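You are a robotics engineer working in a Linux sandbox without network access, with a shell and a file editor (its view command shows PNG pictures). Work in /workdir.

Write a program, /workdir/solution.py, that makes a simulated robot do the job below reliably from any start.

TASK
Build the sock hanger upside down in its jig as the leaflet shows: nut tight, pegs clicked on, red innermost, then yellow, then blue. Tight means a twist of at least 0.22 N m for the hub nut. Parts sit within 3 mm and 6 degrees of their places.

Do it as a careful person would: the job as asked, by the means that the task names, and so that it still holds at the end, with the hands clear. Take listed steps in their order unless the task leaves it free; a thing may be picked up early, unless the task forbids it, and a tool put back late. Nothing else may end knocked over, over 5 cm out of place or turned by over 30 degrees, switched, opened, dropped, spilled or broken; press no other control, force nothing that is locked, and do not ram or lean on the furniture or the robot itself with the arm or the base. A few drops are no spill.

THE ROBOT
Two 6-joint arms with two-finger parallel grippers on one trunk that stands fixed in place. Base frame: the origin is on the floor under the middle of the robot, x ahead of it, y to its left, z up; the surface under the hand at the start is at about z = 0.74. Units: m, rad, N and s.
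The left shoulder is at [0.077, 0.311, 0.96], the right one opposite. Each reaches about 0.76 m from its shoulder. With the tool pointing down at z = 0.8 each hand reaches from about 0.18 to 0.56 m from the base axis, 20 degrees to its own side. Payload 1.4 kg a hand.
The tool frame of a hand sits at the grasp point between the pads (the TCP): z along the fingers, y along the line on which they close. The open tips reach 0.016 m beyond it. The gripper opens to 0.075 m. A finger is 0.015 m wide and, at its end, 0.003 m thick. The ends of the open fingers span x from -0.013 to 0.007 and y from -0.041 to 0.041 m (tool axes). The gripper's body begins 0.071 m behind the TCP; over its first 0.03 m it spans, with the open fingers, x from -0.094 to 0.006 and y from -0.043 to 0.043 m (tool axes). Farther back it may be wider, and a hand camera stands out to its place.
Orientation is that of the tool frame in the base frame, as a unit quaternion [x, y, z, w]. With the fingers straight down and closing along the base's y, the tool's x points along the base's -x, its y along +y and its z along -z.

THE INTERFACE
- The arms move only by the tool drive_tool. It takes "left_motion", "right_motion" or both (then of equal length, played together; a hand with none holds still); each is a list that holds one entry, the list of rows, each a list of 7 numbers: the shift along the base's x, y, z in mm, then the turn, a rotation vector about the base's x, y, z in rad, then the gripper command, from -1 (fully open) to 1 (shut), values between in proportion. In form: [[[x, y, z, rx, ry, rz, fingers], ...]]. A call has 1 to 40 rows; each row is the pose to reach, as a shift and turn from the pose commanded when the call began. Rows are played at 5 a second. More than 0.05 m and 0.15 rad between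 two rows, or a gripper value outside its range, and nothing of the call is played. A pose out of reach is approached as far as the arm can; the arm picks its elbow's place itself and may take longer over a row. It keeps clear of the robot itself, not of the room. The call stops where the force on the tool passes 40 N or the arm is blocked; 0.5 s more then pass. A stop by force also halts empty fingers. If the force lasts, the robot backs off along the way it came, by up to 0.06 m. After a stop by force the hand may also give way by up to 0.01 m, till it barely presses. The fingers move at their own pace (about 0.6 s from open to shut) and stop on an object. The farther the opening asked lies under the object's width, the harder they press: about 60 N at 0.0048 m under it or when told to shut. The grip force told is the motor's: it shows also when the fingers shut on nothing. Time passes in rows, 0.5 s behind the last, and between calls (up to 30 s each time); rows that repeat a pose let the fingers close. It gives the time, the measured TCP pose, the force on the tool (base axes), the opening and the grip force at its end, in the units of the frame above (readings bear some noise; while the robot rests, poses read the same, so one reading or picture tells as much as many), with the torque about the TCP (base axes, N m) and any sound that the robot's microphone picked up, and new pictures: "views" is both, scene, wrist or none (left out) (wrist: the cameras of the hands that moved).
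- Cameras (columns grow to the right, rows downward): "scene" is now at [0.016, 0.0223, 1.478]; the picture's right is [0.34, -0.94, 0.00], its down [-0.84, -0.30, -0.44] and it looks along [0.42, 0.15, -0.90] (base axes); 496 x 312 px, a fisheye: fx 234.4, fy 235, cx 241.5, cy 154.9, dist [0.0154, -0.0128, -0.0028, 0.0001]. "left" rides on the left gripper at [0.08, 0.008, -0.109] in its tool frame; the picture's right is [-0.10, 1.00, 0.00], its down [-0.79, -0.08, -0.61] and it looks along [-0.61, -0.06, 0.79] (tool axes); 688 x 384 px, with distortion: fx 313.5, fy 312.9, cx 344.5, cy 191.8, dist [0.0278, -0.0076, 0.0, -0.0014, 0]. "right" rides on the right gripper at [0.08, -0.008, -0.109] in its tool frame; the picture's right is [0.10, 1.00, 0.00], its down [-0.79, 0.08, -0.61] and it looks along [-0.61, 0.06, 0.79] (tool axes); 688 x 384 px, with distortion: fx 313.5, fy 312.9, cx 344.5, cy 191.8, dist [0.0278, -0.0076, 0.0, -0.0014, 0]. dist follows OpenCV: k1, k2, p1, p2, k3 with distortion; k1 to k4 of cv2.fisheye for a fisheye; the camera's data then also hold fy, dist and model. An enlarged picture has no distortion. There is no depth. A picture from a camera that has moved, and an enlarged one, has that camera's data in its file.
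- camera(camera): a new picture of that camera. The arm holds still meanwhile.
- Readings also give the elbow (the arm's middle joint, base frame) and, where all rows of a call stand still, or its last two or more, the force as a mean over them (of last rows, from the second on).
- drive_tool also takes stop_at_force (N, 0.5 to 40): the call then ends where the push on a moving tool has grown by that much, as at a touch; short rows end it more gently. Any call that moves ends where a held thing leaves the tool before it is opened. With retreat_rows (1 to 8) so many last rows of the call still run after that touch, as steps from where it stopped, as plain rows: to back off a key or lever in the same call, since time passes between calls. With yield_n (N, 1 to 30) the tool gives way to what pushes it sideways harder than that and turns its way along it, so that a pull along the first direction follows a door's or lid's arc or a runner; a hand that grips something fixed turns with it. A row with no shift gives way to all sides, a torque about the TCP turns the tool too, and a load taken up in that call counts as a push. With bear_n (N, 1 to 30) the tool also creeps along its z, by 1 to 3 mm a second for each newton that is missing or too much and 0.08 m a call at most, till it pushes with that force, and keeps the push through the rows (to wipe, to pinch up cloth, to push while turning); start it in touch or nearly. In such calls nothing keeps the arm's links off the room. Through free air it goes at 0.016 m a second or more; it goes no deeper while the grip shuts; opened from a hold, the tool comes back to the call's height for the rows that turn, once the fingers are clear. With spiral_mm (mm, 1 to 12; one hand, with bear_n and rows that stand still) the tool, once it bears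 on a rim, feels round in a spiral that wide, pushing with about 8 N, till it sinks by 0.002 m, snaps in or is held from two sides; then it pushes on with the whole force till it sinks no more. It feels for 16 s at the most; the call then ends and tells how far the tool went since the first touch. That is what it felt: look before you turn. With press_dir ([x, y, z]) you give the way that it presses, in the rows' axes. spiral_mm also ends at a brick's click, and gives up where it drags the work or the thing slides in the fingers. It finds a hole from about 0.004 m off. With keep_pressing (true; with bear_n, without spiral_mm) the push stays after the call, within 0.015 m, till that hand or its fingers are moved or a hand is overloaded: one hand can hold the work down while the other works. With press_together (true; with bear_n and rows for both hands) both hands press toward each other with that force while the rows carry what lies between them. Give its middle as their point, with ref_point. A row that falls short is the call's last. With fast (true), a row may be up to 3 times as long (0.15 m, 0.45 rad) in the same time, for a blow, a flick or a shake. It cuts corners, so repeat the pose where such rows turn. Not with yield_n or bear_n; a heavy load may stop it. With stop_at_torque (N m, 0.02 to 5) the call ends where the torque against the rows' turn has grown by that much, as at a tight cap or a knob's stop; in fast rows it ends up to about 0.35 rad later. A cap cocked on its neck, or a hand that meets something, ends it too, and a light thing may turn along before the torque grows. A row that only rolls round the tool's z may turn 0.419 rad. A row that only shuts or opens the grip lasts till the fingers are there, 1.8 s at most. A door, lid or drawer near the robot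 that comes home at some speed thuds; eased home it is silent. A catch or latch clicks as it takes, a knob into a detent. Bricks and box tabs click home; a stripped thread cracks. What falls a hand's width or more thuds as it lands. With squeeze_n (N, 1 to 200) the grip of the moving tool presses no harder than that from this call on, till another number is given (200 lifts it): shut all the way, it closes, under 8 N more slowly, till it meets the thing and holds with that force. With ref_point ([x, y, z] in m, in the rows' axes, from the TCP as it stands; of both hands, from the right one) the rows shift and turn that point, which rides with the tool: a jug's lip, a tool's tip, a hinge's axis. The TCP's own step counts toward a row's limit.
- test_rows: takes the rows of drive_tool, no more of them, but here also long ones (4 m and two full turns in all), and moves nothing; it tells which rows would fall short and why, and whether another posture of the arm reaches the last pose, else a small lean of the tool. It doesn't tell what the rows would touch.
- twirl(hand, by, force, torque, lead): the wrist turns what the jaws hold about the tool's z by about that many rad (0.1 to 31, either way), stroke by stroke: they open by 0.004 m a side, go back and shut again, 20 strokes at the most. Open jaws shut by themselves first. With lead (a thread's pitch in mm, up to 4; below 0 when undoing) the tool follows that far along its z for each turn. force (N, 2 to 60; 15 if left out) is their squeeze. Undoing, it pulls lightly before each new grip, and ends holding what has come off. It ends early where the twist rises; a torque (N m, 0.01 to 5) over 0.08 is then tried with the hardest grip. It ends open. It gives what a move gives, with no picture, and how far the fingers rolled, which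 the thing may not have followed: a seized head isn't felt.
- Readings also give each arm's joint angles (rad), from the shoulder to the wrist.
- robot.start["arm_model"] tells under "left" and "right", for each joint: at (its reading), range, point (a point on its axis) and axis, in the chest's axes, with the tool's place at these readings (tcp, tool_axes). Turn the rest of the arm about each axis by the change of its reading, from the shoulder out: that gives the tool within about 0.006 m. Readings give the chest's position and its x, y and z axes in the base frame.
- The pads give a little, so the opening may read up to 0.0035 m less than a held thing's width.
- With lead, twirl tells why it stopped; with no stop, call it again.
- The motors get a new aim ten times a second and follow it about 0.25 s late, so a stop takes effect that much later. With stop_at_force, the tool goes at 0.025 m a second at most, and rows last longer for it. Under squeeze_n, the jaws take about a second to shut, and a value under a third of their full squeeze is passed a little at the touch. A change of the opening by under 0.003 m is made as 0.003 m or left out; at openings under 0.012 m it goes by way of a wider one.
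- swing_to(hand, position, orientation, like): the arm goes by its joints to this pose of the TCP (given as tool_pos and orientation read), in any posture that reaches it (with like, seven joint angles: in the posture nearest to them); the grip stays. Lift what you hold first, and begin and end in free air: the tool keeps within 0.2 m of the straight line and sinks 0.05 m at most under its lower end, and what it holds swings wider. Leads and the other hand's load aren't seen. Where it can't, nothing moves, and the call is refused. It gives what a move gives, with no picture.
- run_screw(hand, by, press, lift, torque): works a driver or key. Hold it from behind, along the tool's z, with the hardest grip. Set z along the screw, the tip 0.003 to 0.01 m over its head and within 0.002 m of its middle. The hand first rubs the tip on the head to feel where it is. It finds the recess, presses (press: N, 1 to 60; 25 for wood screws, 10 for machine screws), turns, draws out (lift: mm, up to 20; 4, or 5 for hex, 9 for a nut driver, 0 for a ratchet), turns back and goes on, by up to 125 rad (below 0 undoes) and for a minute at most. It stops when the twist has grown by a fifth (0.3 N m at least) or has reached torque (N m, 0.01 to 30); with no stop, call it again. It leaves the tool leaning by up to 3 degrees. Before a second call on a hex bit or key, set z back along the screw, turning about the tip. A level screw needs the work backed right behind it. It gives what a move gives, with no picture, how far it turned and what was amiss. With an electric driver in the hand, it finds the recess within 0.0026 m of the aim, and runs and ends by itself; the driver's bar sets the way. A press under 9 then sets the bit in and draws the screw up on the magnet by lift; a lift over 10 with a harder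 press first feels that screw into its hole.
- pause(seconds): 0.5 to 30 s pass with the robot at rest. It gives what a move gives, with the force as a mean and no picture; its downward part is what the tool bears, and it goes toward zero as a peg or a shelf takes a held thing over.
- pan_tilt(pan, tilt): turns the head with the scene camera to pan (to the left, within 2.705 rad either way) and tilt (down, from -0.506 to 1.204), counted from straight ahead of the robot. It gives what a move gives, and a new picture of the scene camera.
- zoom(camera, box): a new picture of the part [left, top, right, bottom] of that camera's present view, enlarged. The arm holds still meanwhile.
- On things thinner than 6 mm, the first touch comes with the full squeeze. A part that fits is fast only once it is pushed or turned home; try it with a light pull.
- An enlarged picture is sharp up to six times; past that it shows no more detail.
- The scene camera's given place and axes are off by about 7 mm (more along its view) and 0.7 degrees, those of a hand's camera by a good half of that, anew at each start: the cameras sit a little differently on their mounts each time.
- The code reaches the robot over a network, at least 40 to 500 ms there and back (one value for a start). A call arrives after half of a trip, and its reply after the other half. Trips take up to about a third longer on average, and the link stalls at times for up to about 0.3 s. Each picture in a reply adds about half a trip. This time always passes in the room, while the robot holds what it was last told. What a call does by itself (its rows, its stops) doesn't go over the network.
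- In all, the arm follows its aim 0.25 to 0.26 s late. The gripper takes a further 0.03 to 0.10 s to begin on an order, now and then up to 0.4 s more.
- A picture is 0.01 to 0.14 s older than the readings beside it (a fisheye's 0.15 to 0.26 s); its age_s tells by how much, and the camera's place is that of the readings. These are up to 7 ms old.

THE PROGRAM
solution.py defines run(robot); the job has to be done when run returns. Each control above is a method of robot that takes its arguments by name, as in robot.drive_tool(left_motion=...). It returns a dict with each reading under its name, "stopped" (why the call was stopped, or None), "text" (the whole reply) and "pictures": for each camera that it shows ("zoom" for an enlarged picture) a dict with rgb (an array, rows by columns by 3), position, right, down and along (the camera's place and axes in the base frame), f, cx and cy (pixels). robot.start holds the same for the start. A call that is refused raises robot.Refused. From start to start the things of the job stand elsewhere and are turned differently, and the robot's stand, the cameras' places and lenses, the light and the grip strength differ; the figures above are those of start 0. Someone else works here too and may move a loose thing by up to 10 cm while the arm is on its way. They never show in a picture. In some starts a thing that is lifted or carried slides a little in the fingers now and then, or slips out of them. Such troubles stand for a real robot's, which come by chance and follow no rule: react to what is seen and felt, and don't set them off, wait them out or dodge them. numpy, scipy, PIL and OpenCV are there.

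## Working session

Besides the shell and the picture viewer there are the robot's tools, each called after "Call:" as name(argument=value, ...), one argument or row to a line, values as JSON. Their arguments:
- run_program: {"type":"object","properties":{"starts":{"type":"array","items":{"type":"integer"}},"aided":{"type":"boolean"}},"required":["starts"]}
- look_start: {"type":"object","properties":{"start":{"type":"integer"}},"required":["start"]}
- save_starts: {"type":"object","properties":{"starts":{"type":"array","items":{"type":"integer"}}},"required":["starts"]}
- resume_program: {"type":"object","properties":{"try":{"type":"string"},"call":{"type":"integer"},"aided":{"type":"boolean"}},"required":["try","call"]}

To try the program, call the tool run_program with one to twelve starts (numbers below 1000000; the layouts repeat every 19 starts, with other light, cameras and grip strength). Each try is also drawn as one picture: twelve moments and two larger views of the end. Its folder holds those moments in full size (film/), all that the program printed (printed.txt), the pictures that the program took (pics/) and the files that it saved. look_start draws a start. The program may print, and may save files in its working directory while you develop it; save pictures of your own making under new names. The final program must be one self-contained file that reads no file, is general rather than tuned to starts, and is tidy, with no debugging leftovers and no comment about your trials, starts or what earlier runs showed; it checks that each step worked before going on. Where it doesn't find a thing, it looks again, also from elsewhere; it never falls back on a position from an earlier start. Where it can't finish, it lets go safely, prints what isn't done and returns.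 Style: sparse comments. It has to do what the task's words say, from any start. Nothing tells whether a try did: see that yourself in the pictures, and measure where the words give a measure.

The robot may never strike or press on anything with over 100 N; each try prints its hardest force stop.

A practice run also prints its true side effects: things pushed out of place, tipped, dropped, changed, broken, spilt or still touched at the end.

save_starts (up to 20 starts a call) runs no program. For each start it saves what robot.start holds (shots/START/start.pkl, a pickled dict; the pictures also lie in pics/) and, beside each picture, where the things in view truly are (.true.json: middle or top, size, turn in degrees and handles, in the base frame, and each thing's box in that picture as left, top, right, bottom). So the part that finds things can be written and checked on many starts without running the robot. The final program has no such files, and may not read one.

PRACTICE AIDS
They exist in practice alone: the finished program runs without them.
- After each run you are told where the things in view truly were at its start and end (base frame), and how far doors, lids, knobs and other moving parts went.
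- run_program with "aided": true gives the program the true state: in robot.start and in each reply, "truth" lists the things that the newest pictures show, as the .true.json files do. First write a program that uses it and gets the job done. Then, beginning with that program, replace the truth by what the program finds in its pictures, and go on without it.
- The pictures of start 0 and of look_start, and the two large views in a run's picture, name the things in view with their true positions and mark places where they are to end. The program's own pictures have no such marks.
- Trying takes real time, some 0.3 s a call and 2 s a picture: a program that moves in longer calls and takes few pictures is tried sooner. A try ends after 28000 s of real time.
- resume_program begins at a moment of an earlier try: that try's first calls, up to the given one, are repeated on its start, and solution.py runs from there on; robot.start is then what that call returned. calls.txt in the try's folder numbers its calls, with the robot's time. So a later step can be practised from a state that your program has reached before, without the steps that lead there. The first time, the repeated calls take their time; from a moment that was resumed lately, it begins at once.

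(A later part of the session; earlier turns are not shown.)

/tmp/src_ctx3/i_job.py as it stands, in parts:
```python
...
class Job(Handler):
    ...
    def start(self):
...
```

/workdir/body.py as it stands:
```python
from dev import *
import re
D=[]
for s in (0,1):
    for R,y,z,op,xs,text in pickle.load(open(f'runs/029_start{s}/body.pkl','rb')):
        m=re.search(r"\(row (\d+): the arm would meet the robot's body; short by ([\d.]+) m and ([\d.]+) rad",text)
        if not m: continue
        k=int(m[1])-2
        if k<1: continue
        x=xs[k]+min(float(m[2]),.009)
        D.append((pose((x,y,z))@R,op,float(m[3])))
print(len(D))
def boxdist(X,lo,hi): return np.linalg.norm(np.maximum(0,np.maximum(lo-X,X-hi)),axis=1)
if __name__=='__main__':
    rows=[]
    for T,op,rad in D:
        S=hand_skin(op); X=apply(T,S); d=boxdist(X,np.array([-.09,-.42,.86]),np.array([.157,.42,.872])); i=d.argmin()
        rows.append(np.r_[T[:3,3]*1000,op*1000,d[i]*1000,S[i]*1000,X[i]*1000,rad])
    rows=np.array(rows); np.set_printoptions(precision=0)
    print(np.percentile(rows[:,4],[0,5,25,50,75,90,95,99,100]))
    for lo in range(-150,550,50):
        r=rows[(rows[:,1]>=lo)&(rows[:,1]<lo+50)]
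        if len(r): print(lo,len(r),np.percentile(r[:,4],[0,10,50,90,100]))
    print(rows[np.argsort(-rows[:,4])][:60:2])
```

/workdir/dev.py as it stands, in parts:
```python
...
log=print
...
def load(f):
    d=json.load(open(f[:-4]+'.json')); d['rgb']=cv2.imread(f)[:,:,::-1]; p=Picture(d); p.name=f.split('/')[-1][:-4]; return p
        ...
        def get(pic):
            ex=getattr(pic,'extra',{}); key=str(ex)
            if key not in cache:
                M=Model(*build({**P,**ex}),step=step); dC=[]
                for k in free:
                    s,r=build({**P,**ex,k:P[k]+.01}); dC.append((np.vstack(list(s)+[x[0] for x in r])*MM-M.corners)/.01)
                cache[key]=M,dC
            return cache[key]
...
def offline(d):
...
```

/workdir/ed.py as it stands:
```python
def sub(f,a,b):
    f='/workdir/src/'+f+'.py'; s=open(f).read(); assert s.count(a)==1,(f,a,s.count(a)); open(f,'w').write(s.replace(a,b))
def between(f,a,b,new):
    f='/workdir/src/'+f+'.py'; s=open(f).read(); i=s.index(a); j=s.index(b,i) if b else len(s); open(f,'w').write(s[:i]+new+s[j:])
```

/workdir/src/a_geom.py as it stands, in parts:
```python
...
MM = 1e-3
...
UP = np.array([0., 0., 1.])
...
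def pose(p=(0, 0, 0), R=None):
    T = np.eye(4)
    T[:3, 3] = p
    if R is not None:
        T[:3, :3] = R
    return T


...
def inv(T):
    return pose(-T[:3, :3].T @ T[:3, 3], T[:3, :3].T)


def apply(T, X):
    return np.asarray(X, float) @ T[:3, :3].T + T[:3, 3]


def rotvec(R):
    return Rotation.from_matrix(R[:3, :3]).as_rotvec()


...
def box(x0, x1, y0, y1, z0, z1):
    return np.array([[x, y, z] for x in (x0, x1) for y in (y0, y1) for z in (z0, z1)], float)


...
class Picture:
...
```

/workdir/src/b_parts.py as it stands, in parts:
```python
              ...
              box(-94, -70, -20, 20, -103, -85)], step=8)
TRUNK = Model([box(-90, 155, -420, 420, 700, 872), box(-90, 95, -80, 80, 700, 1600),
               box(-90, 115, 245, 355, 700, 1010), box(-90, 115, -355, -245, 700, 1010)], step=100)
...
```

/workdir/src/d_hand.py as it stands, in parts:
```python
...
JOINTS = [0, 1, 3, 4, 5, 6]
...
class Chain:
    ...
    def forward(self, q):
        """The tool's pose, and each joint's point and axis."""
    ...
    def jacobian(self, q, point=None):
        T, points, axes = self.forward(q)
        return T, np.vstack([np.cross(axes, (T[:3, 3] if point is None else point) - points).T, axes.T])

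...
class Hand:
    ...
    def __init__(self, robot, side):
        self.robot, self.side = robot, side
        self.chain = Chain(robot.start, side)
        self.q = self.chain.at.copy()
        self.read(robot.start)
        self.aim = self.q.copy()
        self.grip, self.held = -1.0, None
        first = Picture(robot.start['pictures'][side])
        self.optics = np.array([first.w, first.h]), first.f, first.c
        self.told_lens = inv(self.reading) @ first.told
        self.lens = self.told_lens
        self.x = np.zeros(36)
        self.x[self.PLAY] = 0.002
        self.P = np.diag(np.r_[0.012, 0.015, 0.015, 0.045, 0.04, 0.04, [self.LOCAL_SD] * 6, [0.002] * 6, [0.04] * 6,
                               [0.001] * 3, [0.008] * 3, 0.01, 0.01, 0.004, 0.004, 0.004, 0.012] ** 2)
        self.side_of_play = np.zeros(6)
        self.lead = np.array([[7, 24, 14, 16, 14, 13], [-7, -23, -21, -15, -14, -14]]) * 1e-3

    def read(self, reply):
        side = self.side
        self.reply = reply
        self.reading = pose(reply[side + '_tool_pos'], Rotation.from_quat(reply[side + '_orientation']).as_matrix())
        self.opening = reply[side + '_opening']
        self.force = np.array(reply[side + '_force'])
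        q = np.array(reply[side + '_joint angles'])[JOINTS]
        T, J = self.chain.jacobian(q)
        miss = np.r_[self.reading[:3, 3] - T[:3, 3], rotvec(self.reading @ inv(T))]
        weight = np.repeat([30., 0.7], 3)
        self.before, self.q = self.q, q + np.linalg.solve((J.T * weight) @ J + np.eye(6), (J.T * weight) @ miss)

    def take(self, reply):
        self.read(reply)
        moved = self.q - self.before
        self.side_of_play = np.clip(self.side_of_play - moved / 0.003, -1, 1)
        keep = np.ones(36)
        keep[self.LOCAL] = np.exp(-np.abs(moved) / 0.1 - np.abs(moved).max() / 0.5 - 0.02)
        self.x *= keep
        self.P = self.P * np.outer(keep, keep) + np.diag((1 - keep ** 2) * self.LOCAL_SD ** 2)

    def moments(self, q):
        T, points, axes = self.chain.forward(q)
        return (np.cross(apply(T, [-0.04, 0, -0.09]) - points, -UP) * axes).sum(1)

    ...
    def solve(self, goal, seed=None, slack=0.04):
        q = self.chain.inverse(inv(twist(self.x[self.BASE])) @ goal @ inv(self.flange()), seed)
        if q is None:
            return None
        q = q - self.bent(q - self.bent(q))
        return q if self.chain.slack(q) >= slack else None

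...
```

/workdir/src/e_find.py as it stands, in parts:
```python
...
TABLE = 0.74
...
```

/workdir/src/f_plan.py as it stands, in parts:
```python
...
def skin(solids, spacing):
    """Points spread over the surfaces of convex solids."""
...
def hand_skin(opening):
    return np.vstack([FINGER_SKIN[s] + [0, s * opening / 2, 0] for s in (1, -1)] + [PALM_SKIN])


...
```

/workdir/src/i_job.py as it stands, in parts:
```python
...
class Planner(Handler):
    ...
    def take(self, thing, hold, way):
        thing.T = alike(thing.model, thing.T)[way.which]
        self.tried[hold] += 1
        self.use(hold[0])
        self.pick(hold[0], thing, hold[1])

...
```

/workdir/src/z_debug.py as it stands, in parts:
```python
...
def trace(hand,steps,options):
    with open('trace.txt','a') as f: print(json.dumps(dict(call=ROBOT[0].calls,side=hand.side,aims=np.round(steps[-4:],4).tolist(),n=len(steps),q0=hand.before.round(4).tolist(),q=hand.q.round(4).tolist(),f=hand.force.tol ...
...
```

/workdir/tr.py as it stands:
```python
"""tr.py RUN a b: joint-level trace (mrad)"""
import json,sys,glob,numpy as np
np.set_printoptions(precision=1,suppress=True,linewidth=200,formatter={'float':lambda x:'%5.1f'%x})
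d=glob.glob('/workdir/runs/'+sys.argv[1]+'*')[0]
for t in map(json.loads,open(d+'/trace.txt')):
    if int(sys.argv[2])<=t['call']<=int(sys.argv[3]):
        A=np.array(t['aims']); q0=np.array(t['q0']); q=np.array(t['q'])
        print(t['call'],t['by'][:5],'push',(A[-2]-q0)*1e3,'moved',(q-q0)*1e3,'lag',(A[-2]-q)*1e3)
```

View /workdir/v/a.jpg

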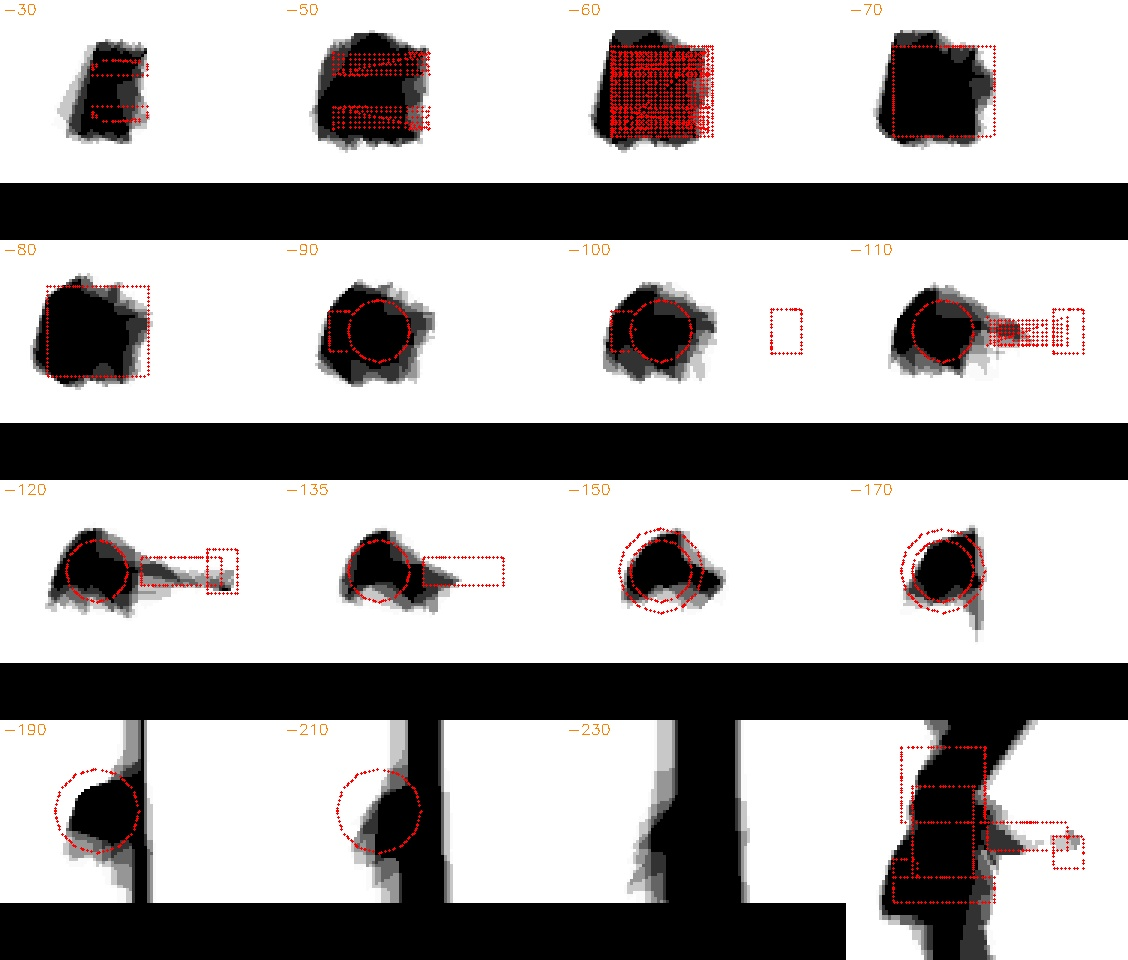

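```bash
cd /workdir && grep -H -E "slipped|left the|thud" runs/028_*/log.txt | cut -c1-260; grep -B8 -A3 "slipped" runs/028_start24/log.txt | cut -c1-200; python3 - <<'E'
import cv2,glob
import numpy as np
f=sorted(glob.glob('runs/028_start24/pics/*zoom.png'),key=lambda f:int(f.split('/')[-1].split('_')[0]))
print(f[-6:])
ims=[cv2.imread(x) for x in f[-5:-1]]
cv2.imwrite('v/a.jpg',np.hstack(ims[:3]))
E
```

```text
runs/028_start24/log.txt:[482/116]     TEXT drive_tool ['heard: thud', 'stopped in row 6 (right hand): the held thing left the tool; the commanded pose is now the measured one']
runs/028_start24/log.txt:[482/116] STOP stopped in row 6 (right hand): the held thing left the tool; the commanded pose is now the measured one []
runs/028_start24/log.txt:[483/116] TROUBLE Lost the yellow peg slipped out of the fingers
runs/028_start34/log.txt:[210/60]     TEXT drive_tool ['heard: thud, thud']
runs/028_start34/log.txt:[211/60]     TEXT drive_tool ['heard: thud']
[475/114] MOUNT yellow peg right from [ 484.48 -406.44] to [318.3  -42.21] costs 0.3 0.4 at [-0.    2.07 62.73] tilt 15
[477/114]   look [ 0.02  0.18 -0.14  0.01  0.02  0.02] 0.82/348 0.00/0 0 [-0.82  0.65 -0.03 -0.04 -0.01  0.22]
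[478/115]   down [ 0.59 -0.46 -0.83 -0.06  0.18 -0.68]
[479/115]   look [ 0.03  0.07 -0.4   0.01  0.03 -0.01] 0.81/509 0.00/0 0 [-0.13 -1.14 -0.06  0.   -0.07 -0.21]
[479/116]   at grasp [ 1.95 -0.06 -1.54 -0.07  0.19 -0.93] 0
[480/116]   gripped 13.7 [-1.97 -0.    1.53  0.   -0.18  0.  ]
[482/116]     TEXT drive_tool ['heard: thud', 'stopped in row 6 (right hand): the held thing left the tool; the commanded pose is now the measured one']
[482/116] STOP stopped in row 6 (right hand): the held thing left the tool; the commanded pose is now the measured one []
[483/116] TROUBLE Lost the yellow peg slipped out of the fingers
[483/116] SAVED 483 call 483 sim 1195.7 real 2262 cpu 82
[489/116]   confirm rack 0.99 [-1.06  0.06  0.01  0.01 -0.01  0.  ]
[489/116]   confirm rack 0.95 [-0.39  0.71  0.    0.01 -0.04  0.07]
['runs/028_start24/pics/603_zoom.png', 'runs/028_start24/pics/605_zoom.png', 'runs/028_start24/pics/606_zoom.png', 'runs/028_start24/pics/607_zoom.png', 'runs/028_start24/pics/608_zoom.png', 'runs/028_start24/pics/611_zoom.png']
```

View /workdir/v/a.jpg

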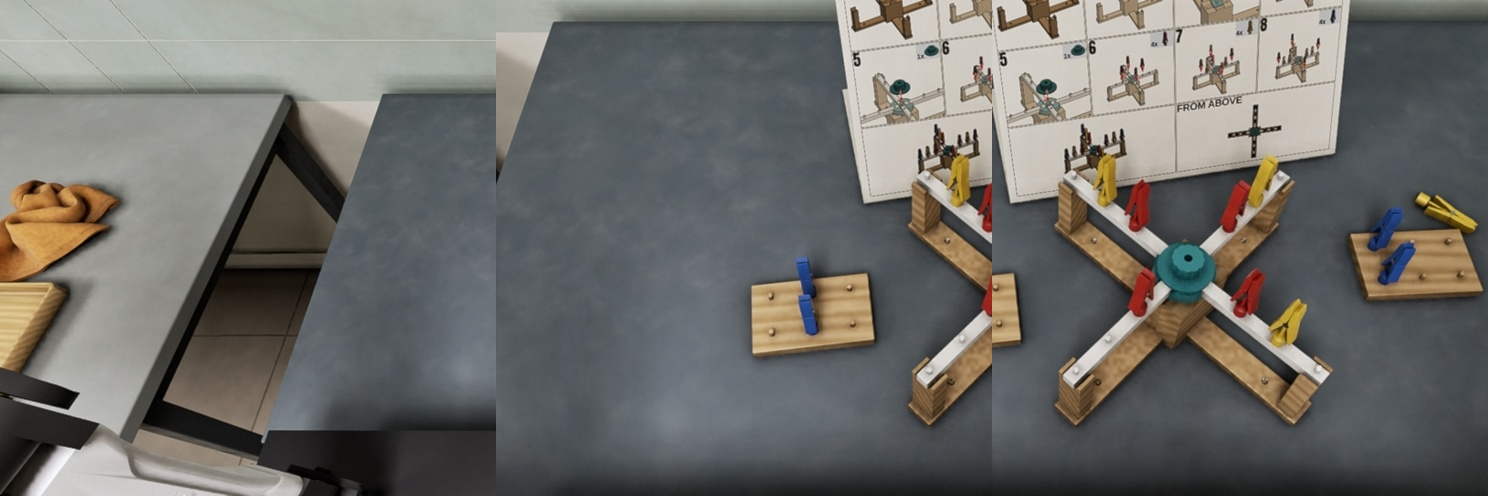

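```bash
cd /workdir && grep -H -E "left the tool" runs/*/log.txt runs/*/printed.txt| grep -v STOP | cut -c1-220; python3 - <<'E'
from dev import *
import re
for d,calls in (('runs/028_start24',(480,481,482)),):
    c,_=offline(d)
    for l in open(d+'/trace.txt'):
        r=json.loads(l)
        if r['call'] in calls:
            h=c.hands[r['side']=='right']; print(r['call'],r['by'],r['n'],r['t'],h.chain.forward(np.array(r['q']))[0][:3,3])
for f in sorted(glob.glob('runs/02[78]*/log.txt')):
    last=''; out=[]; n=0
    for l in open(f):
        if 'MOUNT' in l or 'DETOUR' in l: last=' '.join(l.split()[1:3]); n+=1
        m=re.search(r'^\[(\d+)/(\d+)\]\s+held \[([^\]]*)\]',l)
        if m:
            v=np.array(m[3].split(),float)
            if np.abs(v[:3]).max()>4 or np.abs(v[3:5]).max()>4.5: out.append(f'{last}@{m[1]}/{m[2]} {v.round(0)}')
    print(f[5:16],n,*out[:6],sep='\n     ')
E
```

```text
runs/023_start11/log.txt:[352/18]     TEXT drive_tool ['stopped in row 8 (left hand): the held thing left the tool; the commanded pose is now the measured one']
runs/027_start14/log.txt:[172/55]     TEXT drive_tool ['stopped in row 6 (left hand): the held thing left the tool; the commanded pose is now the measured one']
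runs/028_start24/log.txt:[482/116]     TEXT drive_tool ['heard: thud', 'stopped in row 6 (right hand): the held thing left the tool; the commanded pose is now the measured one']
480 set_grip 2 1189.8 [ 0.4899 -0.4116  0.818 ]
481 follow 7 1192.1 [ 0.4901 -0.4113  0.8448]
482 follow 38 1194.6 [ 0.4922 -0.3814  0.9992]
027_start13
     6
027_start14
     14
027_start16
     19
028_start17
     5
     MOUNT hook@111/27 [ 0. -1.  2.  8.  2. -1.]
     MOUNT hook@115/29 [ -1.   3.  16. -23.  -7.  -1.]
     MOUNT hook@158/35 [ -1.  -8.  -2. -24.  -5. -22.]
028_start18
     5
028_start19
     23
     MOUNT yellow@649/156 [-0. -5.  1. -6.  0.  0.]
028_start21
     13
028_start22
     15
     MOUNT arm@1762/256 [ 7. -0. -2. -0. -1. -0.]
028_start24
     16
028_start26
     19
028_start27
     22
028_start32
     5
     MOUNT arm@166/44 [ 1.  0.  2.  0. 10. -1.]
     MOUNT arm@293/60 [-7. -0. -1. -0.  9. -0.]
     MOUNT arm@306/62 [-10.  -0.  -3.  -0.  20.  -0.]
028_start33
     1
028_start34
     8
028_start39
     24
```

```bash
cd /workdir && python3 - <<'E'
from dev import *
import re
for f in sorted(glob.glob('runs/02[78]*/log.txt')):
    last=''; out=[]; n=0;k=0
    for l in open(f):
        if 'MOUNT' in l or 'DETOUR' in l: last=l.split()[2]; n+=1; k=0
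        if 'MISSED' in l: k=100
        m=re.search(r'^\[(\d+)/(\d+)\]\s+held \[([^\]]*)\]',l)
        if m:
            v=np.array(m[3].split(),float); k+=1
            if (np.abs(v[:3]).max()>(2.5 if k==1 else 1) or np.abs(v[3:5]).max()>(3 if k==1 else 1.5)) and k<100: out.append(f'{last}{k}@{m[2]} {v.round(0).astype(int).tolist()}'.replace(', ',' '))
    print(f[5:16],n,*out[:9])
E
grep -B7 -A12 "left the tool" runs/027_start14/log.txt | cut -c1-170 | head -30; python3 tr.py 027_start14 169 173 | cut -c1-200
```

```text
027_start13 6
027_start14 14 hook2@18 [0 0 2 0 0 1]
027_start16 19 hook2@18 [0 0 2 0 0 0]
028_start17 5 hook1@27 [0 -1 2 8 2 -1] hook2@29 [-1 3 16 -23 -7 -1] hook3@31 [0 -2 0 -3 -1 4]
028_start18 5 hook2@18 [0 0 2 0 0 0]
028_start19 23 hook2@18 [0 -1 2 0 0 0] yellow2@154 [0 -1 1 -3 0 0]
028_start21 13 hook2@20 [-1 0 1 0 0 1]
028_start22 15 hook2@17 [0 0 2 0 0 0] arm2@97 [1 0 1 0 -2 0] arm3@99 [2 0 0 0 -1 0] arm4@101 [1 0 0 0 -1 0] arm2@140 [2 0 -1 0 0 0] arm4@226 [2 0 -1 0 0 0] arm2@256 [7 0 -2 0 -1 0] arm2@345 [0 0 1 0 -1 0]
028_start24 16 hook2@18 [0 0 1 0 0 0]
028_start26 19
028_start27 22 hook2@18 [0 0 1 0 0 0]
028_start32 5 hook2@19 [-2 0 0 0 2 0] arm1@44 [1 0 2 0 10 -1]
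028_start33 1 hook1@16 [-3 1 -2 3 -1 89]
028_start34 8 hook2@18 [0 0 1 0 0 1] arm2@53 [-1 0 1 0 -1 0]
028_start39 24 blue2@139 [0 -1 0 -2 0 0]
[163/52] MOUNT arm left from [342.82 324.63] to [485.8   64.56] costs 0.2 0.4 at [-39.7    0.    20.89] tilt 8
[166/52]   look [-0.26  0.05 -0.37 -0.25 -0.11 -0.27] 0.86/103 0.76/517 0 [-0.31  0.36  0.03 -0.   -0.01 -0.04]
[168/53]   look [-0.12 -0.29 -0.05  0.05 -0.03 -0.02] 0.86/124 0.82/196 0 [-0.06  0.43  0.05  0.   -0.01 -0.01]
[169/54]   down [ 0.55  0.49  0.29  0.01  0.27 -0.16]
[170/54]   look [-0.11 -0.    0.01 -0.03 -0.05  0.  ] 0.89/127 0.79/130 0 [ 0.    0.04  0.04 -0.   -0.02 -0.02]
[170/55]   at grasp [ 0.49  0.21  0.29  0.05  0.26 -0.14] 0
[171/55]   gripped 13.0 [-0.5  -0.   -0.29 -0.   -0.26  0.  ]
[172/55]     TEXT drive_tool ['stopped in row 6 (left hand): the held thing left the tool; the commanded pose is now the measured one']
[172/55] STOP stopped in row 6 (left hand): the held thing left the tool; the commanded pose is now the measured one []
[173/55] TROUBLE Lost the arm slipped out of the fingers
[173/55] SAVED 173 call 173 sim 331.6 real 477 cpu 40
[179/55]   confirm rack 1.10 [ 0.04 -0.15  0.    0.   -0.01 -0.03]
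[179/55]   confirm rack 1.07 [-0.21  0.14  0.   -0.02  0.01 -0.05]
[179/55]   confirm arm 1.08 [ 0.47 -0.21  0.    0.   -0.   -0.08]
[179/55]   confirm nut 1.07 [-0.35  0.14 -0.    0.01  0.    0.07]
[179/55]   found arm [345.34 325.5 ] yaw -12 lean 0 score 1.08
[179/55] MOUNT arm left from [345.34 325.5 ] to [485.8   64.56] costs 0.1 0.5 at [-38.   0.  21.] tilt 0
[181/55]   look [ 0.04  0.15 -0.06 -0.11 -0.04 -0.07] 0.87/139 0.80/447 0 [-0.85  0.98  0.04  0.01 -0.02  0.03]
[183/56]   look [ 0.21  0.01  0.28 -0.04  0.04  0.01] 0.85/129 0.80/168 0 [ 0.09  0.02  0.07 -0.   -0.02 -0.04]
[184/57]   down [ 1.18  0.03  0.18  0.16  0.19 -0.2 ]
[185/57]   look [-0.02 -0.03  0.16 -0.02 -0.02  0.02] 0.88/122 0.77/80 0 [-0.03  0.03  0.06  0.    0.    0.  ]
169 follo push [  1.0 118.1  44.0 -158.7   0.0  -0.9] moved [ -1.1 101.0  29.1 -135.2   0.2  -0.4] lag [  2.1  17.1  14.9 -23.5  -0.2  -0.5]
171 set_g push [  2.1  -4.2  -1.7  -5.0  -0.2  -0.5] moved [ -0.2   0.0   0.0   0.0   0.1  -0.1] lag [  2.3  -4.2  -1.7  -5.0  -0.3  -0.4]
172 follo push [ -0.3 -125.2 -53.8 153.6   0.5   0.1] moved [ -1.4 -90.5 -31.3 119.3   0.3   0.3] lag [  1.1 -34.7 -22.5  34.3   0.2  -0.2]
```

```bash
cd /workdir && python3 - <<'E'
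import re,glob,collections
S=collections.defaultdict(list)
for f in sorted(glob.glob('runs/028*/log.txt')):
    cur=None
    for l in open(f):
        if 'MOUNT' in l:
            w=l.split(); name=w[2] if 'peg' not in l else 'peg'
            at=re.search(r' at \[([^\]]*)\]',l)[1].split()
            cur=[name,int(w[-1]),0,f[14:16]+w[0], 'x' if abs(float(at[0]))>.1 else 'y']
        if cur and 'MISSED' in l: cur[2]+=1
        if cur and 'SAVED' in l:
            S[cur[0],cur[1]].append(cur); cur=None
for k in sorted(S): print(k,len(S[k]),[(c[2],c[3],c[4]) for c in S[k] if c[2]])
E
grep -A60 -m1 "^\[6[0-9][0-9]/1[45][0-9]\] MOUNT yellow" runs/028_start19/log.txt | cut -c1-150 | grep -v "held\|down\|at grasp" | head -50
```

```text
('arm', 0) 4 []
('arm', 8) 7 [(12, '22[2479/339]', 'x')]
('arm', 15) 9 [(6, '22[2639/369]', 'x')]
('arm', 22) 2 [(1, '26[140/46]', 'x')]
('arm', 23) 8 [(12, '22[209/55]', 'x'), (12, '22[1120/172]', 'x'), (12, '22[1476/216]', 'x')]
('arm', 30) 4 [(12, '22[489/91]', 'x'), (12, '22[830/133]', 'x')]
('arm', 38) 4 [(12, '22[1739/250]', 'x'), (12, '22[2136/296]', 'x')]
('arm', 45) 7 [(4, '32[150/40]', 'x')]
('hook', 30) 2 [(1, '17[97/23]', 'x')]
('hook', 38) 10 []
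('hook', 45) 1 []
('hook', 52) 4 []
('hub', 0) 2 []
('hub', 7) 1 []
('hub', 8) 1 []
('hub', 15) 1 []
('hub', 23) 2 []
('hub', 30) 3 []
('hub', 45) 10 []
('nut', 8) 3 []
('nut', 15) 1 []
('nut', 23) 1 []
('nut', 30) 1 []
('nut', 38) 1 []
('nut', 45) 3 []
('peg', 0) 2 []
('peg', 8) 5 []
('peg', 15) 10 [(1, '19[621/149]', 'y')]
('peg', 22) 1 []
('peg', 23) 23 [(9, '19[446/109]', 'x')]
('peg', 30) 9 [(1, '27[383/89]', 'y')]
('peg', 38) 6 [(1, '27[581/135]', 'y')]
('peg', 45) 1 []
[603/144] MOUNT yellow peg right from [ 541.64 -338.7 ] to [ 386.49 -174.94] costs 0.8 0.1 at [-3.06  0.   63.39] tilt 23
[605/144]   look [-0.14  0.47 -0.49 -0.    0.    0.  ] 0.82/314 0.78/296 0 [-0.35  0.23 -0.19 -0.03 -0.09  0.25]
[607/145]   look [ 0.28  0.24 -0.43  0.04  0.08 -0.07] 0.83/506 0.77/240 0 [-0.15  0.16 -0.17 -0.03  0.02 -0.06]
[608/146]   gripped 11.299999999999999 [ 1.29 -0.    0.14  0.    0.21  0.  ]
[611/146]   look [-0.17  0.06 -0.57  0.04 -0.03  0.03] 0.81/57 0.77/800 0.84/89 0 [-0.03 -0.24  0.   -0.01 -0.   -0.02]
[612/147]   aim [-5.21  0.37 18.47 -0.48 -1.17 -0.25] -> [ 1.15 -0.35 -2.19  0.19  0.25  0.05] 0
[614/147]   look [ 0.06  0.21 -0.24  0.07  0.07 -0.04] 0.68/227 0.77/1274 0.76/226 0 [-0.03 -0.24 -0.01 -0.07  0.   -0.1 ]
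[615/149]   aim [ 0.53 -0.33  0.22  0.12  0.19 -0.08] -> [ 0.04 -0.13 -0.19  0.18  0.31 -0.08] 1
[616/149]   sunk [-0.38  0.01  6.39  0.67  1.17 -0.08] [-6.3 -2.5  1.4]
[617/149]   pressed 7 [-0.29  0.19  4.75 -0.25 -0.34 -0.05] [3.5 0.9 5.9]
[618/149]     TEXT drive_tool ['heard: snap']
[618/149]   pressed 14 [-0.77  0.09 -2.8  -0.1   0.25  0.04] [ 0.2 -0.8 19.1]
[621/149] SAVED 621 call 621 sim 1458.5 real 3152 cpu 123
[621/149] MOUNT yellow peg right from [ 492.37 -377.97] to [380.29 -12.6 ] costs 0.3 0.4 at [-0.    2.07 62.73] tilt 15
[623/149]   look [ 0.1   0.13 -0.1  -0.    0.03  0.04] 0.84/151 0.00/0 0 [ 0.21 -0.66 -0.   -0.    0.04 -0.14]
[628/150]   look [-0.01 -0.01  0.17 -0.01 -0.02 -0.  ] 0.87/235 0.00/0 0 [-0.1   0.51  0.01  0.01 -0.01  0.13]
[629/151]   gripped 13.799999999999999 [ 0.2   0.   -0.53  0.    0.24  0.  ]
[632/151]   look [ 0.25  0.54 -0.7  -0.07  0.13 -0.18] 0.77/132 0.65/746 0.81/131 0 [ 0.16  0.05 -0.   -0.09 -0.01 -0.04]
[634/152]   aim [ 0.94  4.79 13.22 -1.28 -0.01  0.37] -> [-0.44  1.37 -1.08  0.51 -0.16 -0.08] 1
[636/152]   look [-1.05 -0.2  -0.35  0.01  0.23  0.06] 0.76/446 0.59/1325 0.77/345 2 [ 0.77 -0.06 -0.02 -0.43 -0.02 -0.06]
[643/154]   aim [-1.31  0.43  2.09 -2.04 -0.46  0.18] -> [ 0.02 -0.35 -0.21 -0.61 -0.05 -0.45] 7
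[644/154]   sunk [ 0.33 -0.16  7.8   0.04  0.03 -0.41] [-6.2 -7.1  0.5]
[645/154]   pressed 7 [ 0.1  -0.26  7.39 -0.16  0.09 -0.07] [ 5.8  6.1 12.7]
[645/154]   MISSED
[649/154]   look [-0.93  0.37 -0.69 -0.07  0.1   0.02] 0.82/464 0.59/1357 0.79/308 2 [ 0.41 -0.29 -0.02 -0.23 -0.02 -0.09]
[650/156]   aim [-0.77 -0.04 17.13 -6.55  0.18  0.48] -> [-0.25 -1.28  1.23 -0.29  0.08 -0.49] 0
[652/156]   look [-0.36  0.32 -0.68 -0.1   0.03  0.02] 0.83/451 0.58/1467 0.78/321 2 [ 0.05 -0.02 -0.04 -0.04 -0.01  0.03]
[654/158]   aim [-0.52 -1.15  4.48 -0.8   0.09 -0.57] -> [-0.15 -0.19  1.06 -0.16 -0.1  -0.36] 2
[655/158]   sunk [-0.3   0.37  7.21  0.79 -0.08 -0.35] [-4.8 -4.3  0.9]
[656/158]   pressed 7 [-0.27  0.06  5.54 -0.02  0.01 -0.07] [8.3 8.7 8.9]
[657/158]   pressed 14 [-0.    0.    1.75 -0.19  0.05 -0.06] [ 2.8  1.2 15. ]
[658/158]     TEXT drive_tool ['heard: snap']
[658/158]   pressed 21 [ 0.81  0.47 -3.58  0.12  0.03 -0.02] [-3.7 -5.4 23. ]
[661/158] SAVED 661 call 661 sim 1538.3 real 3385 cpu 127
[661/158] MOUNT blue peg right from [ 500.45 -290.48] to [ 582.63 -196.37] costs 0.8 0.6 at [-0.    4.   61.93] tilt 30
[663/158]   look [ 0.15  0.12 -0.65  0.1   0.04 -0.02] 0.85/283 0.76/713 0 [-0.25  0.39 -0.06 -0.01  0.01 -0.03]
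[666/159]   look [0.03 0.12 0.94 0.01 0.14 0.04] 0.83/351 0.75/513 0 [ 0.03 -0.15 -0.08 -0.01 -0.09 -0.07]
[667/160]   gripped 13.799999999999999 [-0.68 -0.   -0.62  0.   -0.27 -0.  ]
[670/160]   look [-0.02  0.39 -0.13 -0.01 -0.02 -0.06] 0.86/127 0.77/752 0.79/142 0 [-0.06  0.15  0.    0.07 -0.01  0.03]
[671/161]   aim [ 0.68  4.36 13.38 -0.39  1.18  0.43] -> [ 0.11  0.37 -1.56  0.21 -0.26 -0.21] 0
[673/161]   look [-0.23  0.21 -0.39  0.05 -0.12 -0.04] 0.77/317 0.74/1152 0.78/363 0 [ 0.15 -0.01 -0.03  0.08  0.    0.01]
[683/163]   aim [-0.33  0.91  0.93 -0.17 -0.08 -0.16] -> [-1.11 -1.35 -3.37 -0.19 -0.26  0.22] 10
[684/163]   sunk [-0.59 -0.57  5.95 -0.01 -0.58  0.11] [-12.1  -1.3  -1.5]
[685/163]   pressed 7 [-0.54  0.49  4.8  -0.22  0.07  0.06] [4.6 0.3 5.5]
[686/163]     TEXT drive_tool ['heard: snap']
[686/163]   pressed 14 [ 0.16  1.91 -4.58  0.13 -0.16  0.05] [ 2.9 -0.2 14.5]
[689/163] SAVED 689 call 689 sim 1591.7 real 3559 cpu 132
```

```bash
cd /workdir && cat > body5.py <<'E'
from body import *
np.set_printoptions(precision=1)
lo,hi=np.array([-.09,-.45,.795]),np.array([.16,.45,.86])
def excess(pts,m):
    out=[]
    for T,op,rad in D:
        if T[2,3]>.79 and 0: continue
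        X=apply(T,pts[op])
        if X[:,2].min()<TABLE-.004: continue
        e=np.maximum(0,np.maximum(lo-X,X-hi))[:,1:]; r2=m**2-(e**2).sum(1); ok=r2>0
        out.append((hi[0]+np.sqrt(r2[ok])-X[ok,0]).max() if ok.any() else -.05)
    return np.array(out)*1000
for name,b in dict(none=box(-94,7,-45,45,-85,-60),a=box(-108,5,-58,58,-100,-48),b=box(-110,0,-62,62,-85,-46),c=box(-110,-10,-62,62,-80,-46),d=box(-112,-10,-64,64,-90,-44)).items():
    H=skin([b*MM],10*MM); pts={op:np.vstack([hand_skin(op),H]) for op in (.028,.075)}
    e=excess(pts,.008); print(name,len(e),np.percentile(e,[1,3,10,25,50,75,90]))
E
python3 body5.py
```

```text
1642
none 1580 [-18.5 -15.9 -13.5  -4.6   3.3  10.   24.8]
a 1521 [-17.3 -12.5  -1.    2.4   4.3  14.7  30.5]
b 1506 [-17.3 -11.9  -0.    2.9   5.4  16.1  28.5]
c 1506 [-18.  -13.   -3.3   2.6   4.8  15.5  27.7]
d 1492 [-18.  -12.5  -1.7   2.9   6.5  18.1  32. ]
```

```bash
cd /workdir && cat > body6.py <<'E'
from body import *
np.set_printoptions(precision=0)
lo,hi=np.array([-.09,-.45,.795]),np.array([.16,.45,.86]); m=.008
H=skin([box(-110,0,-62,62,-85,-46)*MM],10*MM); pts={op:np.vstack([hand_skin(op),H]) for op in (.028,.075)}
rows=[]
for T,op,rad in D:
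    X=apply(T,pts[op])
    if X[:,2].min()<TABLE-.004: continue
    e=np.maximum(0,np.maximum(lo-X,X-hi))[:,1:]; r2=m**2-(e**2).sum(1); v=np.where(r2>0,hi[0]+np.sqrt(np.abs(r2))-X[:,0],-.05); i=v.argmax()
    b=T[:3,:3].T@[-1,0,0]; u=T[:3,:3].T@UP
    rows.append(np.r_[v[i]*1000,T[:3,3]*1000,op*1000,pts[op][i]*1000,X[i,2]*1000,b*100,u[0]*100,rad*1000])
rows=np.array(rows); rows=rows[np.argsort(rows[:,0])]
print(rows[:120:6]); print(rows[-300::15])
E
python3 body6.py
```

```text
1642
[[ -50.  245.  320.  830.   28.  -92.   16.  -60.  914.   92.   30.  -27.  -28.    0.]
 [ -32.  211.  266.  830.   28.    6.   27.  -25.  855.   97.   24.    4.    4.    0.]
 [ -18.  212.  253.  800.   28.    7.  -45.  -60.  859.   96.  -26.  -12.  -12.    0.]
 [ -17.  228.  404.  830.   75.    6.   57.  -40.  863.   82.   39.  -41.  -45.    0.]
 [ -16.  218.  -45.  830.   28.    6.  -32.  -36.  863.   18.  -98.   -5.  -27.    0.]
 [ -15.  212.  123.  830.   28.    6.  -32.  -36.  866.   52.  -85.   -3.   -6.    0.]
 [ -14.  202.   78.  830.   28.    6.   27.  -25.  856.   64.   75.   16.   25.    0.]
 [ -13.  203.    7.  830.   28.    6.   27.  -25.  855.   69.   72.    6.    8.    0.]
 [ -12.  200.   64.  830.   28.    6.   17.   16.  818.   68.   65.   34.   45.    0.]
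 [ -10.  197.  191.  830.   28.    6.   17.   16.  817.   77.   58.   27.   33.    0.]
 [  -9.  199.   75.  800.   28.    0.   62.  -46.  839.   65.   65.   40.   53.    0.]
 [  -8.  206. -124.  830.   28.    6.   32.  -36.  864.   77.   62.  -18.  -23.    0.]
 [  -7.  164.  511.  830.   28.  -40.  -35.  -43.  865.   69.  -72.   11.   16.    0.]
 [  -6.  197.  167.  830.   28.    6.  -32.  -36.  865.   86.  -49.  -10.  -12.    0.]
 [  -6.  208.  390.  830.   28.    0.  -62.  -46.  857.   29.  -86.   41.   81.    0.]
 [  -5.  183.  473.  800.   28.    0.  -62.  -46.  844.   89.  -36.   27.   29.    0.]
 [  -3.  179.  499.  830.   28.  -32.  -47.  -46.  866.   60.  -79.   15.   25.    0.]
 [  -3.  211.   30.  830.   28.  -23.   62.  -46.  866.   37.   92.   13.   34.    0.]
 [  -2.  210.  245.  800.   28.    7.   45.  -63.  860.   86.   47.  -20.  -23.    0.]
 [  -2.  182.  -45.  830.   28.    6.   17.   16.  815.   96.   21.   19.   19.    0.]]
[[  19.  255. -113.  800.   28. -110.  -62.  -46.  857.  -50.  -87.    5.  -10.    0.]
 [  20.  252.   29.  800.   28.   96.  -22. -126.  864.   53.  -80.  -29.  -48.    0.]
 [  20.  221.  249.  757.   75.   96.  -22.  -94.  847.   55.  -84.   -2.   -4.    0.]
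 [  20.  251.  246.  780.   75.   96.  -22. -126.  823.   45.  -83.  -34.  -60.    0.]
 [  21.  299.    6.  757.   28.   74.   12. -140.  788.   63.    4.  -77.  -77.    0.]
 [  22.  293.  420.  757.   75.   80.   14. -140.  788.   60.   40.  -69.  -76.    0.]
 [  23.  240.  210.  757.   28.   96.  -22.  -94.  846.   81.  -59.   -4.   -5.    0.]
 [  23.  293.  187.  780.   28. -110.  -62.  -85.  810.  -77.  -52.  -37.   43.    0.]
 [  24.  294.  -36.  800.   28. -110.  -62.  -85.  823.  -82.  -38.  -43.   47.    0.]
 [  26.  246.  -21.  780.   75. -110.  -62.  -46.  863.  -83.  -46.   32.  -36.    0.]
 [  29.  267.  252.  757.   75. -110.  -62.  -85.  787.  -57.  -78.  -27.   42.    0.]
 [  33.  175.  280.  757.   75.   66.   22.  -94.  866.   93.   25.   27.   28.    0.]
 [  39.  208.  484.  780.   28.    0.  -62.  -85.  839.   65.  -34.  -68.  -72.    0.]
 [  48.  198.   67.  757.   28.   96.  -22.  -94.  864.   82.  -56.   12.   15.    0.]
 [  52.  169.  230.  757.   28.   77.  -11.  -94.  866.   97.  -12.   22.   22.    0.]
 [  59.  210.  142.  780.   28.   96.  -22.  -94.  862.   83.  -55.  -10.  -12.    0.]
 [  67.  212.  134.  780.   28.   96.  -22.  -94.  851.   85.  -48.  -19.  -22.    0.]
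 [  73.  221.  114.  800.   28.   96.   22. -106.  858.   81.   47.  -36.  -40.    0.]
 [  81.  186.  -37.  757.   28.   96.  -22.  -94.  851.   97.  -24.   -0.   -0.    0.]
 [  94.  191.  442.  800.   28.   96.  -22.  -94.  865.   96.   -7.  -27.  -27.    0.]]
```

```bash
cd /workdir && cp -r src src_ctx5
python3 - <<'E'
from ed import *
between('b_parts','TRUNK = Model','LEDGE = ','''TRUNK = np.array([[(-90, -450, 795), (160, 450, 862)], [(-90, -80, 700), (95, 80, 1600)],
                  [(-90, 245, 862), (115, 355, 1010)], [(-90, -355, 862), (115, -245, 1010)]]) * MM
''')
# ---- hand
between('d_hand','    def read(self, reply):','    def moments(','''    def read(self, reply):
        side = self.side
        self.reply = reply
        self.opening = reply[side + '_opening']
        self.force = np.array(reply[side + '_force'])  # DEBUG
        self.arrive(pose(reply[side + '_tool_pos'], Rotation.from_quat(reply[side + '_orientation']).as_matrix()),
                    np.array(reply[side + '_joint angles'])[JOINTS])

    def arrive(self, reading, q):
        """Takes over a reading of the tool, with the coarser one of the joints."""
        T, J = self.chain.jacobian(q)
        miss = np.r_[reading[:3, 3] - T[:3, 3], rotvec(reading @ inv(T))]
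        weight = np.repeat([30., 0.7], 3)
        self.reading, self.before = reading, self.q
        self.q = q + np.linalg.solve((J.T * weight) @ J + np.eye(6), (J.T * weight) @ miss)
        moved = self.q - self.before
        self.side_of_play = np.clip(self.side_of_play - moved / 0.003, -1, 1)
        keep = np.ones(36)
        keep[self.LOCAL] = np.exp(-np.abs(moved) / 0.1 - np.abs(moved).max() / 0.5 - 0.02)
        self.x *= keep
        self.P = self.P * np.outer(keep, keep) + np.diag((1 - keep ** 2) * self.LOCAL_SD ** 2)

''')
E
grep -n "take(\|self.read(\|\.reading" src/*.py; cat drift.py | head -30; python3 - <<'E'
from dev import *
d='runs/028_start22'
fs=sorted(glob.glob(d+'/pics/*.json'),key=lambda f:int(f.split('/')[-1].split('_')[0]))[60:66]
for f in fs: j=json.load(open(f)); print(f[-16:],j['position'],j['right'],j['along'],j.get('age_s'))
E
```

```text
src/d_hand.py:80:        self.read(robot.start)
src/d_hand.py:85:        self.told_lens = inv(self.reading) @ first.told
src/d_hand.py:107:        self.reading, self.before = reading, self.q
src/d_hand.py:190:            self.take(reply)
src/d_hand.py:211:            self.take(self.robot.swing_to(hand=self.side, position=T[:3, 3].tolist(), like=np.insert(self.aim, 2, 0).tolist(),
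src/i_job.py:64:    def take(self, thing, hold, way):
src/i_job.py:103:        self.take(thing, hold, picks[hold])
src/i_job.py:258:        self.take(thing, hold, pick)
import json,sys,glob,numpy as np,cv2
runs=sys.argv[1:]
W,H=400,140
im=np.full((6*H,2*len(runs)*W,3),255,np.uint8)
for r,run in enumerate(runs):
    d=glob.glob('/workdir/runs/'+run+'*')[0]
    T=list(map(json.loads,open(d+'/trace.txt')))
    c0,c1=T[0]['call'],T[-1]['call']
    for s,side in enumerate(('left','right')):
        x0=(2*r+s)*W
        for j in range(6):
            for v in (-40,-20,0,20,40): cv2.line(im,(x0+5,int(j*H+H/2-v*1.3)),(x0+W-5,int(j*H+H/2-v*1.3)),(210,210,210) if v else (120,120,120))
        for c in range(0,c1,100):
            if c>=c0: x=int(x0+5+(c-c0)/(c1-c0)*(W-10)); cv2.line(im,(x,0),(x,6*H),(225,225,225))
        cv2.putText(im,run+side,(x0+5,12),0,.45,(0,0,0))
        for t in T:
            if t['side']!=side or t['by'] not in('follow','align') or len(t['aims'])<3: continue
            A=np.array(t['aims']); q0=np.array(t['q0']); q=np.array(t['q'])
            way=np.sign(np.round(A[-2]-A[-1],3))
            for j in range(6):
                if way[j] and (q-q0)[j]*way[j]>0.004:
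                    cv2.circle(im,(int(x0+5+(t['call']-c0)/(c1-c0)*(W-10)),int(j*H+H/2-np.clip((A[-2]-q)[j]*1e3,-52,52)*1.3)),1,(0,0,255) if way[j]>0 else (255,0,0),-1)
cv2.imwrite('v/a.png',im)
cs/217_left.json [0.4847, 0.5218, 0.865] [0.4521, 0.885, 0.1114] [0.8209, -0.3639, -0.4401] 0.023
cs/220_left.json [0.4862, 0.5209, 0.8321] [0.4555, 0.8832, 0.1115] [0.8225, -0.3697, -0.4324] 0.032
cs/222_left.json [0.4883, 0.522, 0.8346] [0.4543, 0.8823, 0.1235] [0.8257, -0.365, -0.4301] 0.036
cs/226_left.json [0.3427, 0.141, 0.9602] [0.7998, 0.5971, 0.0611] [0.5656, -0.7157, -0.4098] 0.045
cs/228_left.json [0.3438, 0.1394, 0.9333] [0.8002, 0.5964, 0.0625] [0.566, -0.7167, -0.4074] 0.038
cs/229_zoom.json [0.3438, 0.1394, 0.9333] [0.8002, 0.5964, 0.0625] [0.566, -0.7167, -0.4074] 0.038
```

```bash
cd /workdir && git -C . status >/dev/null 2>&1; python3 - <<'E'
from ed import *
sub('d_hand','''        self.q = self.chain.at.copy()
        self.read(robot.start)
        self.aim = self.q.copy()
        self.grip, self.held = -1.0, None
        first = Picture(robot.start['pictures'][side])
        self.optics = np.array([first.w, first.h]), first.f, first.c
        self.told_lens = inv(self.reading) @ first.told
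        self.lens = self.told_lens
''','')
sub('d_hand','''-14, -14]]) * 1e-3
''','''-14, -14]]) * 1e-3
        self.q = self.chain.at.copy()
        self.read(robot.start)
        self.aim = self.q.copy()
        self.grip, self.held = -1.0, None
        first = Picture(robot.start['pictures'][side])
        self.optics = np.array([first.w, first.h]), first.f, first.c
        self.lens = self.told_lens = inv(self.reading) @ first.told
''')
sub('d_hand','self.take(reply)','self.read(reply)')
sub('d_hand','self.take(self.robot.swing','self.read(self.robot.swing')
E
cat > creep.py <<'E'
from dev import *
import collections
np.set_printoptions(precision=1)
S=collections.defaultdict(list); big=[]
for d in sorted(glob.glob(f'runs/{sys.argv[1]}*')):
    c,_=offline(d); tr={}
    for l in open(d+'/trace.txt'): r=json.loads(l); tr[r['call']]=r
    for f in glob.glob(d+'/pics/*_left.json')+glob.glob(d+'/pics/*_right.json'):
        n=int(f.split('/')[-1].split('_')[0]); r=tr.get(n-1)
        if not r or n>900 or r['side'] not in f: continue
        h=c.hands[r['side']=='right']; j=json.load(open(f))
        T=pose(j['position'],np.array([j['right'],j['down'],j['along']]).T)@inv(h.told_lens)
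        q=np.array(r['q']); T0,J=h.chain.jacobian(q); e=np.linalg.norm(T[:3,3]-T0[:3,3])*1000; S[r['by']].append(e)
        if e>1 and r['by']=='align': big.append((d[-2:],n,round(e,1),np.linalg.solve(J,np.r_[T[:3,3]-T0[:3,3],rotvec(T@inv(T0))])*1000,(np.array(r['aims'][-1])-q)*1000,q[1:3]))
for k,v in S.items(): print(k,len(v),np.percentile(v,[50,75,90,95,99,100]))
for b in big[:20]: print(*b)
E
python3 creep.py 028
```

```text
follow 148 [178.3 287.2 459.9 575.1 693.1 719. ]
align 134 [198.  300.4 381.6 439.5 552.7 591. ]
set_grip 51 [171.4 320.3 452.5 461.6 475.8 484.1]
sink 16 [210.5 250.8 421.  473.6 571.5 595.9]
push 30 [207.6 304.7 418.2 432.4 458.2 464.9]
relax 23 [150.2 367.3 445.2 463.1 481.2 485.9]
tighten 2 [2.4 2.7 2.8 2.8 2.9 2.9]
17 125 279.3 [ -218.5  -571.6  1255.9  -717.5   409.5 -2601.7] [ 28.3  29.3   0.6 -37.8  -7.3  11.8] [0.9 1.2]
17 153 1.3 [   7.   -89.3  121.  -115.8   68.1  106.2] [ 30.1  28.5  -0.4 -38.   -0.3   1.3] [1.  1.1]
17 135 27.3 [  77.9 -189.3   59.6  -28.5  308.3  182. ] [ 28.6  35.5  -0.2 -36.8 -21.   -0.5] [1.  1.1]
17 139 23.3 [ 107.5 -240.5  103.3  -99.3  443.2  277.4] [ 29.6  31.   -0.1 -37.4  -6.7   4.3] [1.  1.1]
17 123 338.5 [ -401.4  -755.6  1282.8  -361.8   416.9 -2873.8] [ 28.1  30.2   0.7 -38.6 -11.2  13.3] [0.9 1.2]
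17 107 133.4 [-178.3 -807.2  384.1  330.6  224.2 -499.7] [ 1.8 -5.1 -1.9  3.8 -4.2 -0.3] [0.4 2.5]
18 159 76.3 [-185.6  238.2 -403.4  148.   177.4 1363.5] [-0.2  4.2 -2.5  0.9  2.   4. ] [0.7 1.2]
18 56 358.5 [ -313.9 -1011.   2162.4 -1201.9   523.2 -2373.5] [ 0.5 -1.5 -2.2 -4.  -3.6  2.5] [0.9 1. ]
18 86 246.4 [ -173.4  -897.1  1595.9  -869.1   329.1 -3203.9] [-1.  -5.7 -2.7 -0.2  2.9  1.5] [0.7 1.2]
19 777 204.6 [ -590.3  -352.2   718.9  -645.1  -578.2 -1200.6] [-1.4 -2.6 -0.2 -2.1 -2.4  3.6] [0.4 1.6]
19 480 204.4 [ -388.3  -989.9  2194.6 -1477.1  -512.  -1027.2] [-0.4  4.5 -0.4 -4.  -1.8 -0.3] [0.8 0.9]
19 501 263.7 [-391.2 -954.7 1906.8 -948.2  148.1  374.4] [ 2.6  5.  -0.9  4.   1.  -1.3] [0.8 0.9]
19 490 96.9 [-133.1    4.8   25.3 -315.9  -38.7 -140.4] [ -1.8  -5.8  -1.3 -10.8  -2.5  -3.4] [0.8 0.9]
19 205 217.7 [ -103.4 -1573.3  2928.2 -1885.    679.  -1988. ] [-0.6  1.1 -1.3  5.8 -2.2  1.5] [1.2 0.8]
19 56 321.5 [ -188.3 -1644.8  3038.3 -1433.3 -1228.8   718.7] [-0.2 -0.9 -1.2 -3.1  7.3 -2.6] [1.  0.9]
19 203 301.0 [ -138.9 -2236.4  3930.  -2249.5   690.2 -2013.4] [ -0.1   0.5 -13.1   6.7   1.2   5.4] [1.2 0.8]
19 50 288.7 [ -189.6 -1849.8  3044.5 -1341.3 -1196.9   664.7] [-2.1  5.4 -4.  -1.6  8.2 -1.8] [1.  0.9]
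19 486 97.0 [-135.1    0.3   35.  -321.5  -40.3 -135.5] [ 0.6  0.8 -2.   1.3 -0.6  0.7] [0.8 0.9]
19 263 384.9 [ 667.3 -350.3 1037.  -965.3 -295.5 1409.1] [ 0.2 -5.7 -5.8 -1.9  0.3 -2.8] [0.9 0.9]
19 99 568.9 [  813.7 -2248.5  3848.9 -2166.9   -17.9  1438.3] [-0.1  1.8 -7.6  5.6 -3.3 -1. ] [1.1 1.1]
```

```bash
cd /workdir && sed -n '38,42p' runs/028_start22/calls.txt | cut -c1-150; python3 - <<'E'
s=open('creep.py').read()
s=s.replace("""    for f in glob.glob(d+'/pics/*_left.json')+glob.glob(d+'/pics/*_right.json'):
        n=int(f.split('/')[-1].split('_')[0]); r=tr.get(n-1)""","""    fs=sorted([f for f in glob.glob(d+'/pics/*_left.json')+glob.glob(d+'/pics/*_right.json') if '/000_' not in f],key=lambda f:int(f.split('/')[-1].split('_')[0]))
    import re
    ns=[int(re.search(r'\\d+',l)[0]) for l in open(d+'/calls.txt') if re.search(r'^\\D*\\d+\\W+camera',l)]
    for f,n in zip(fs,ns):
        r=tr.get(n-1)""")
open('creep.py','w').write(s)
E
python3 creep.py 028
```

```text
38 84.2 s camera
39 88.5 s drive_tool
40 90.0 s drive_tool
41 90.3 s camera
42 91.7 s drive_tool
```

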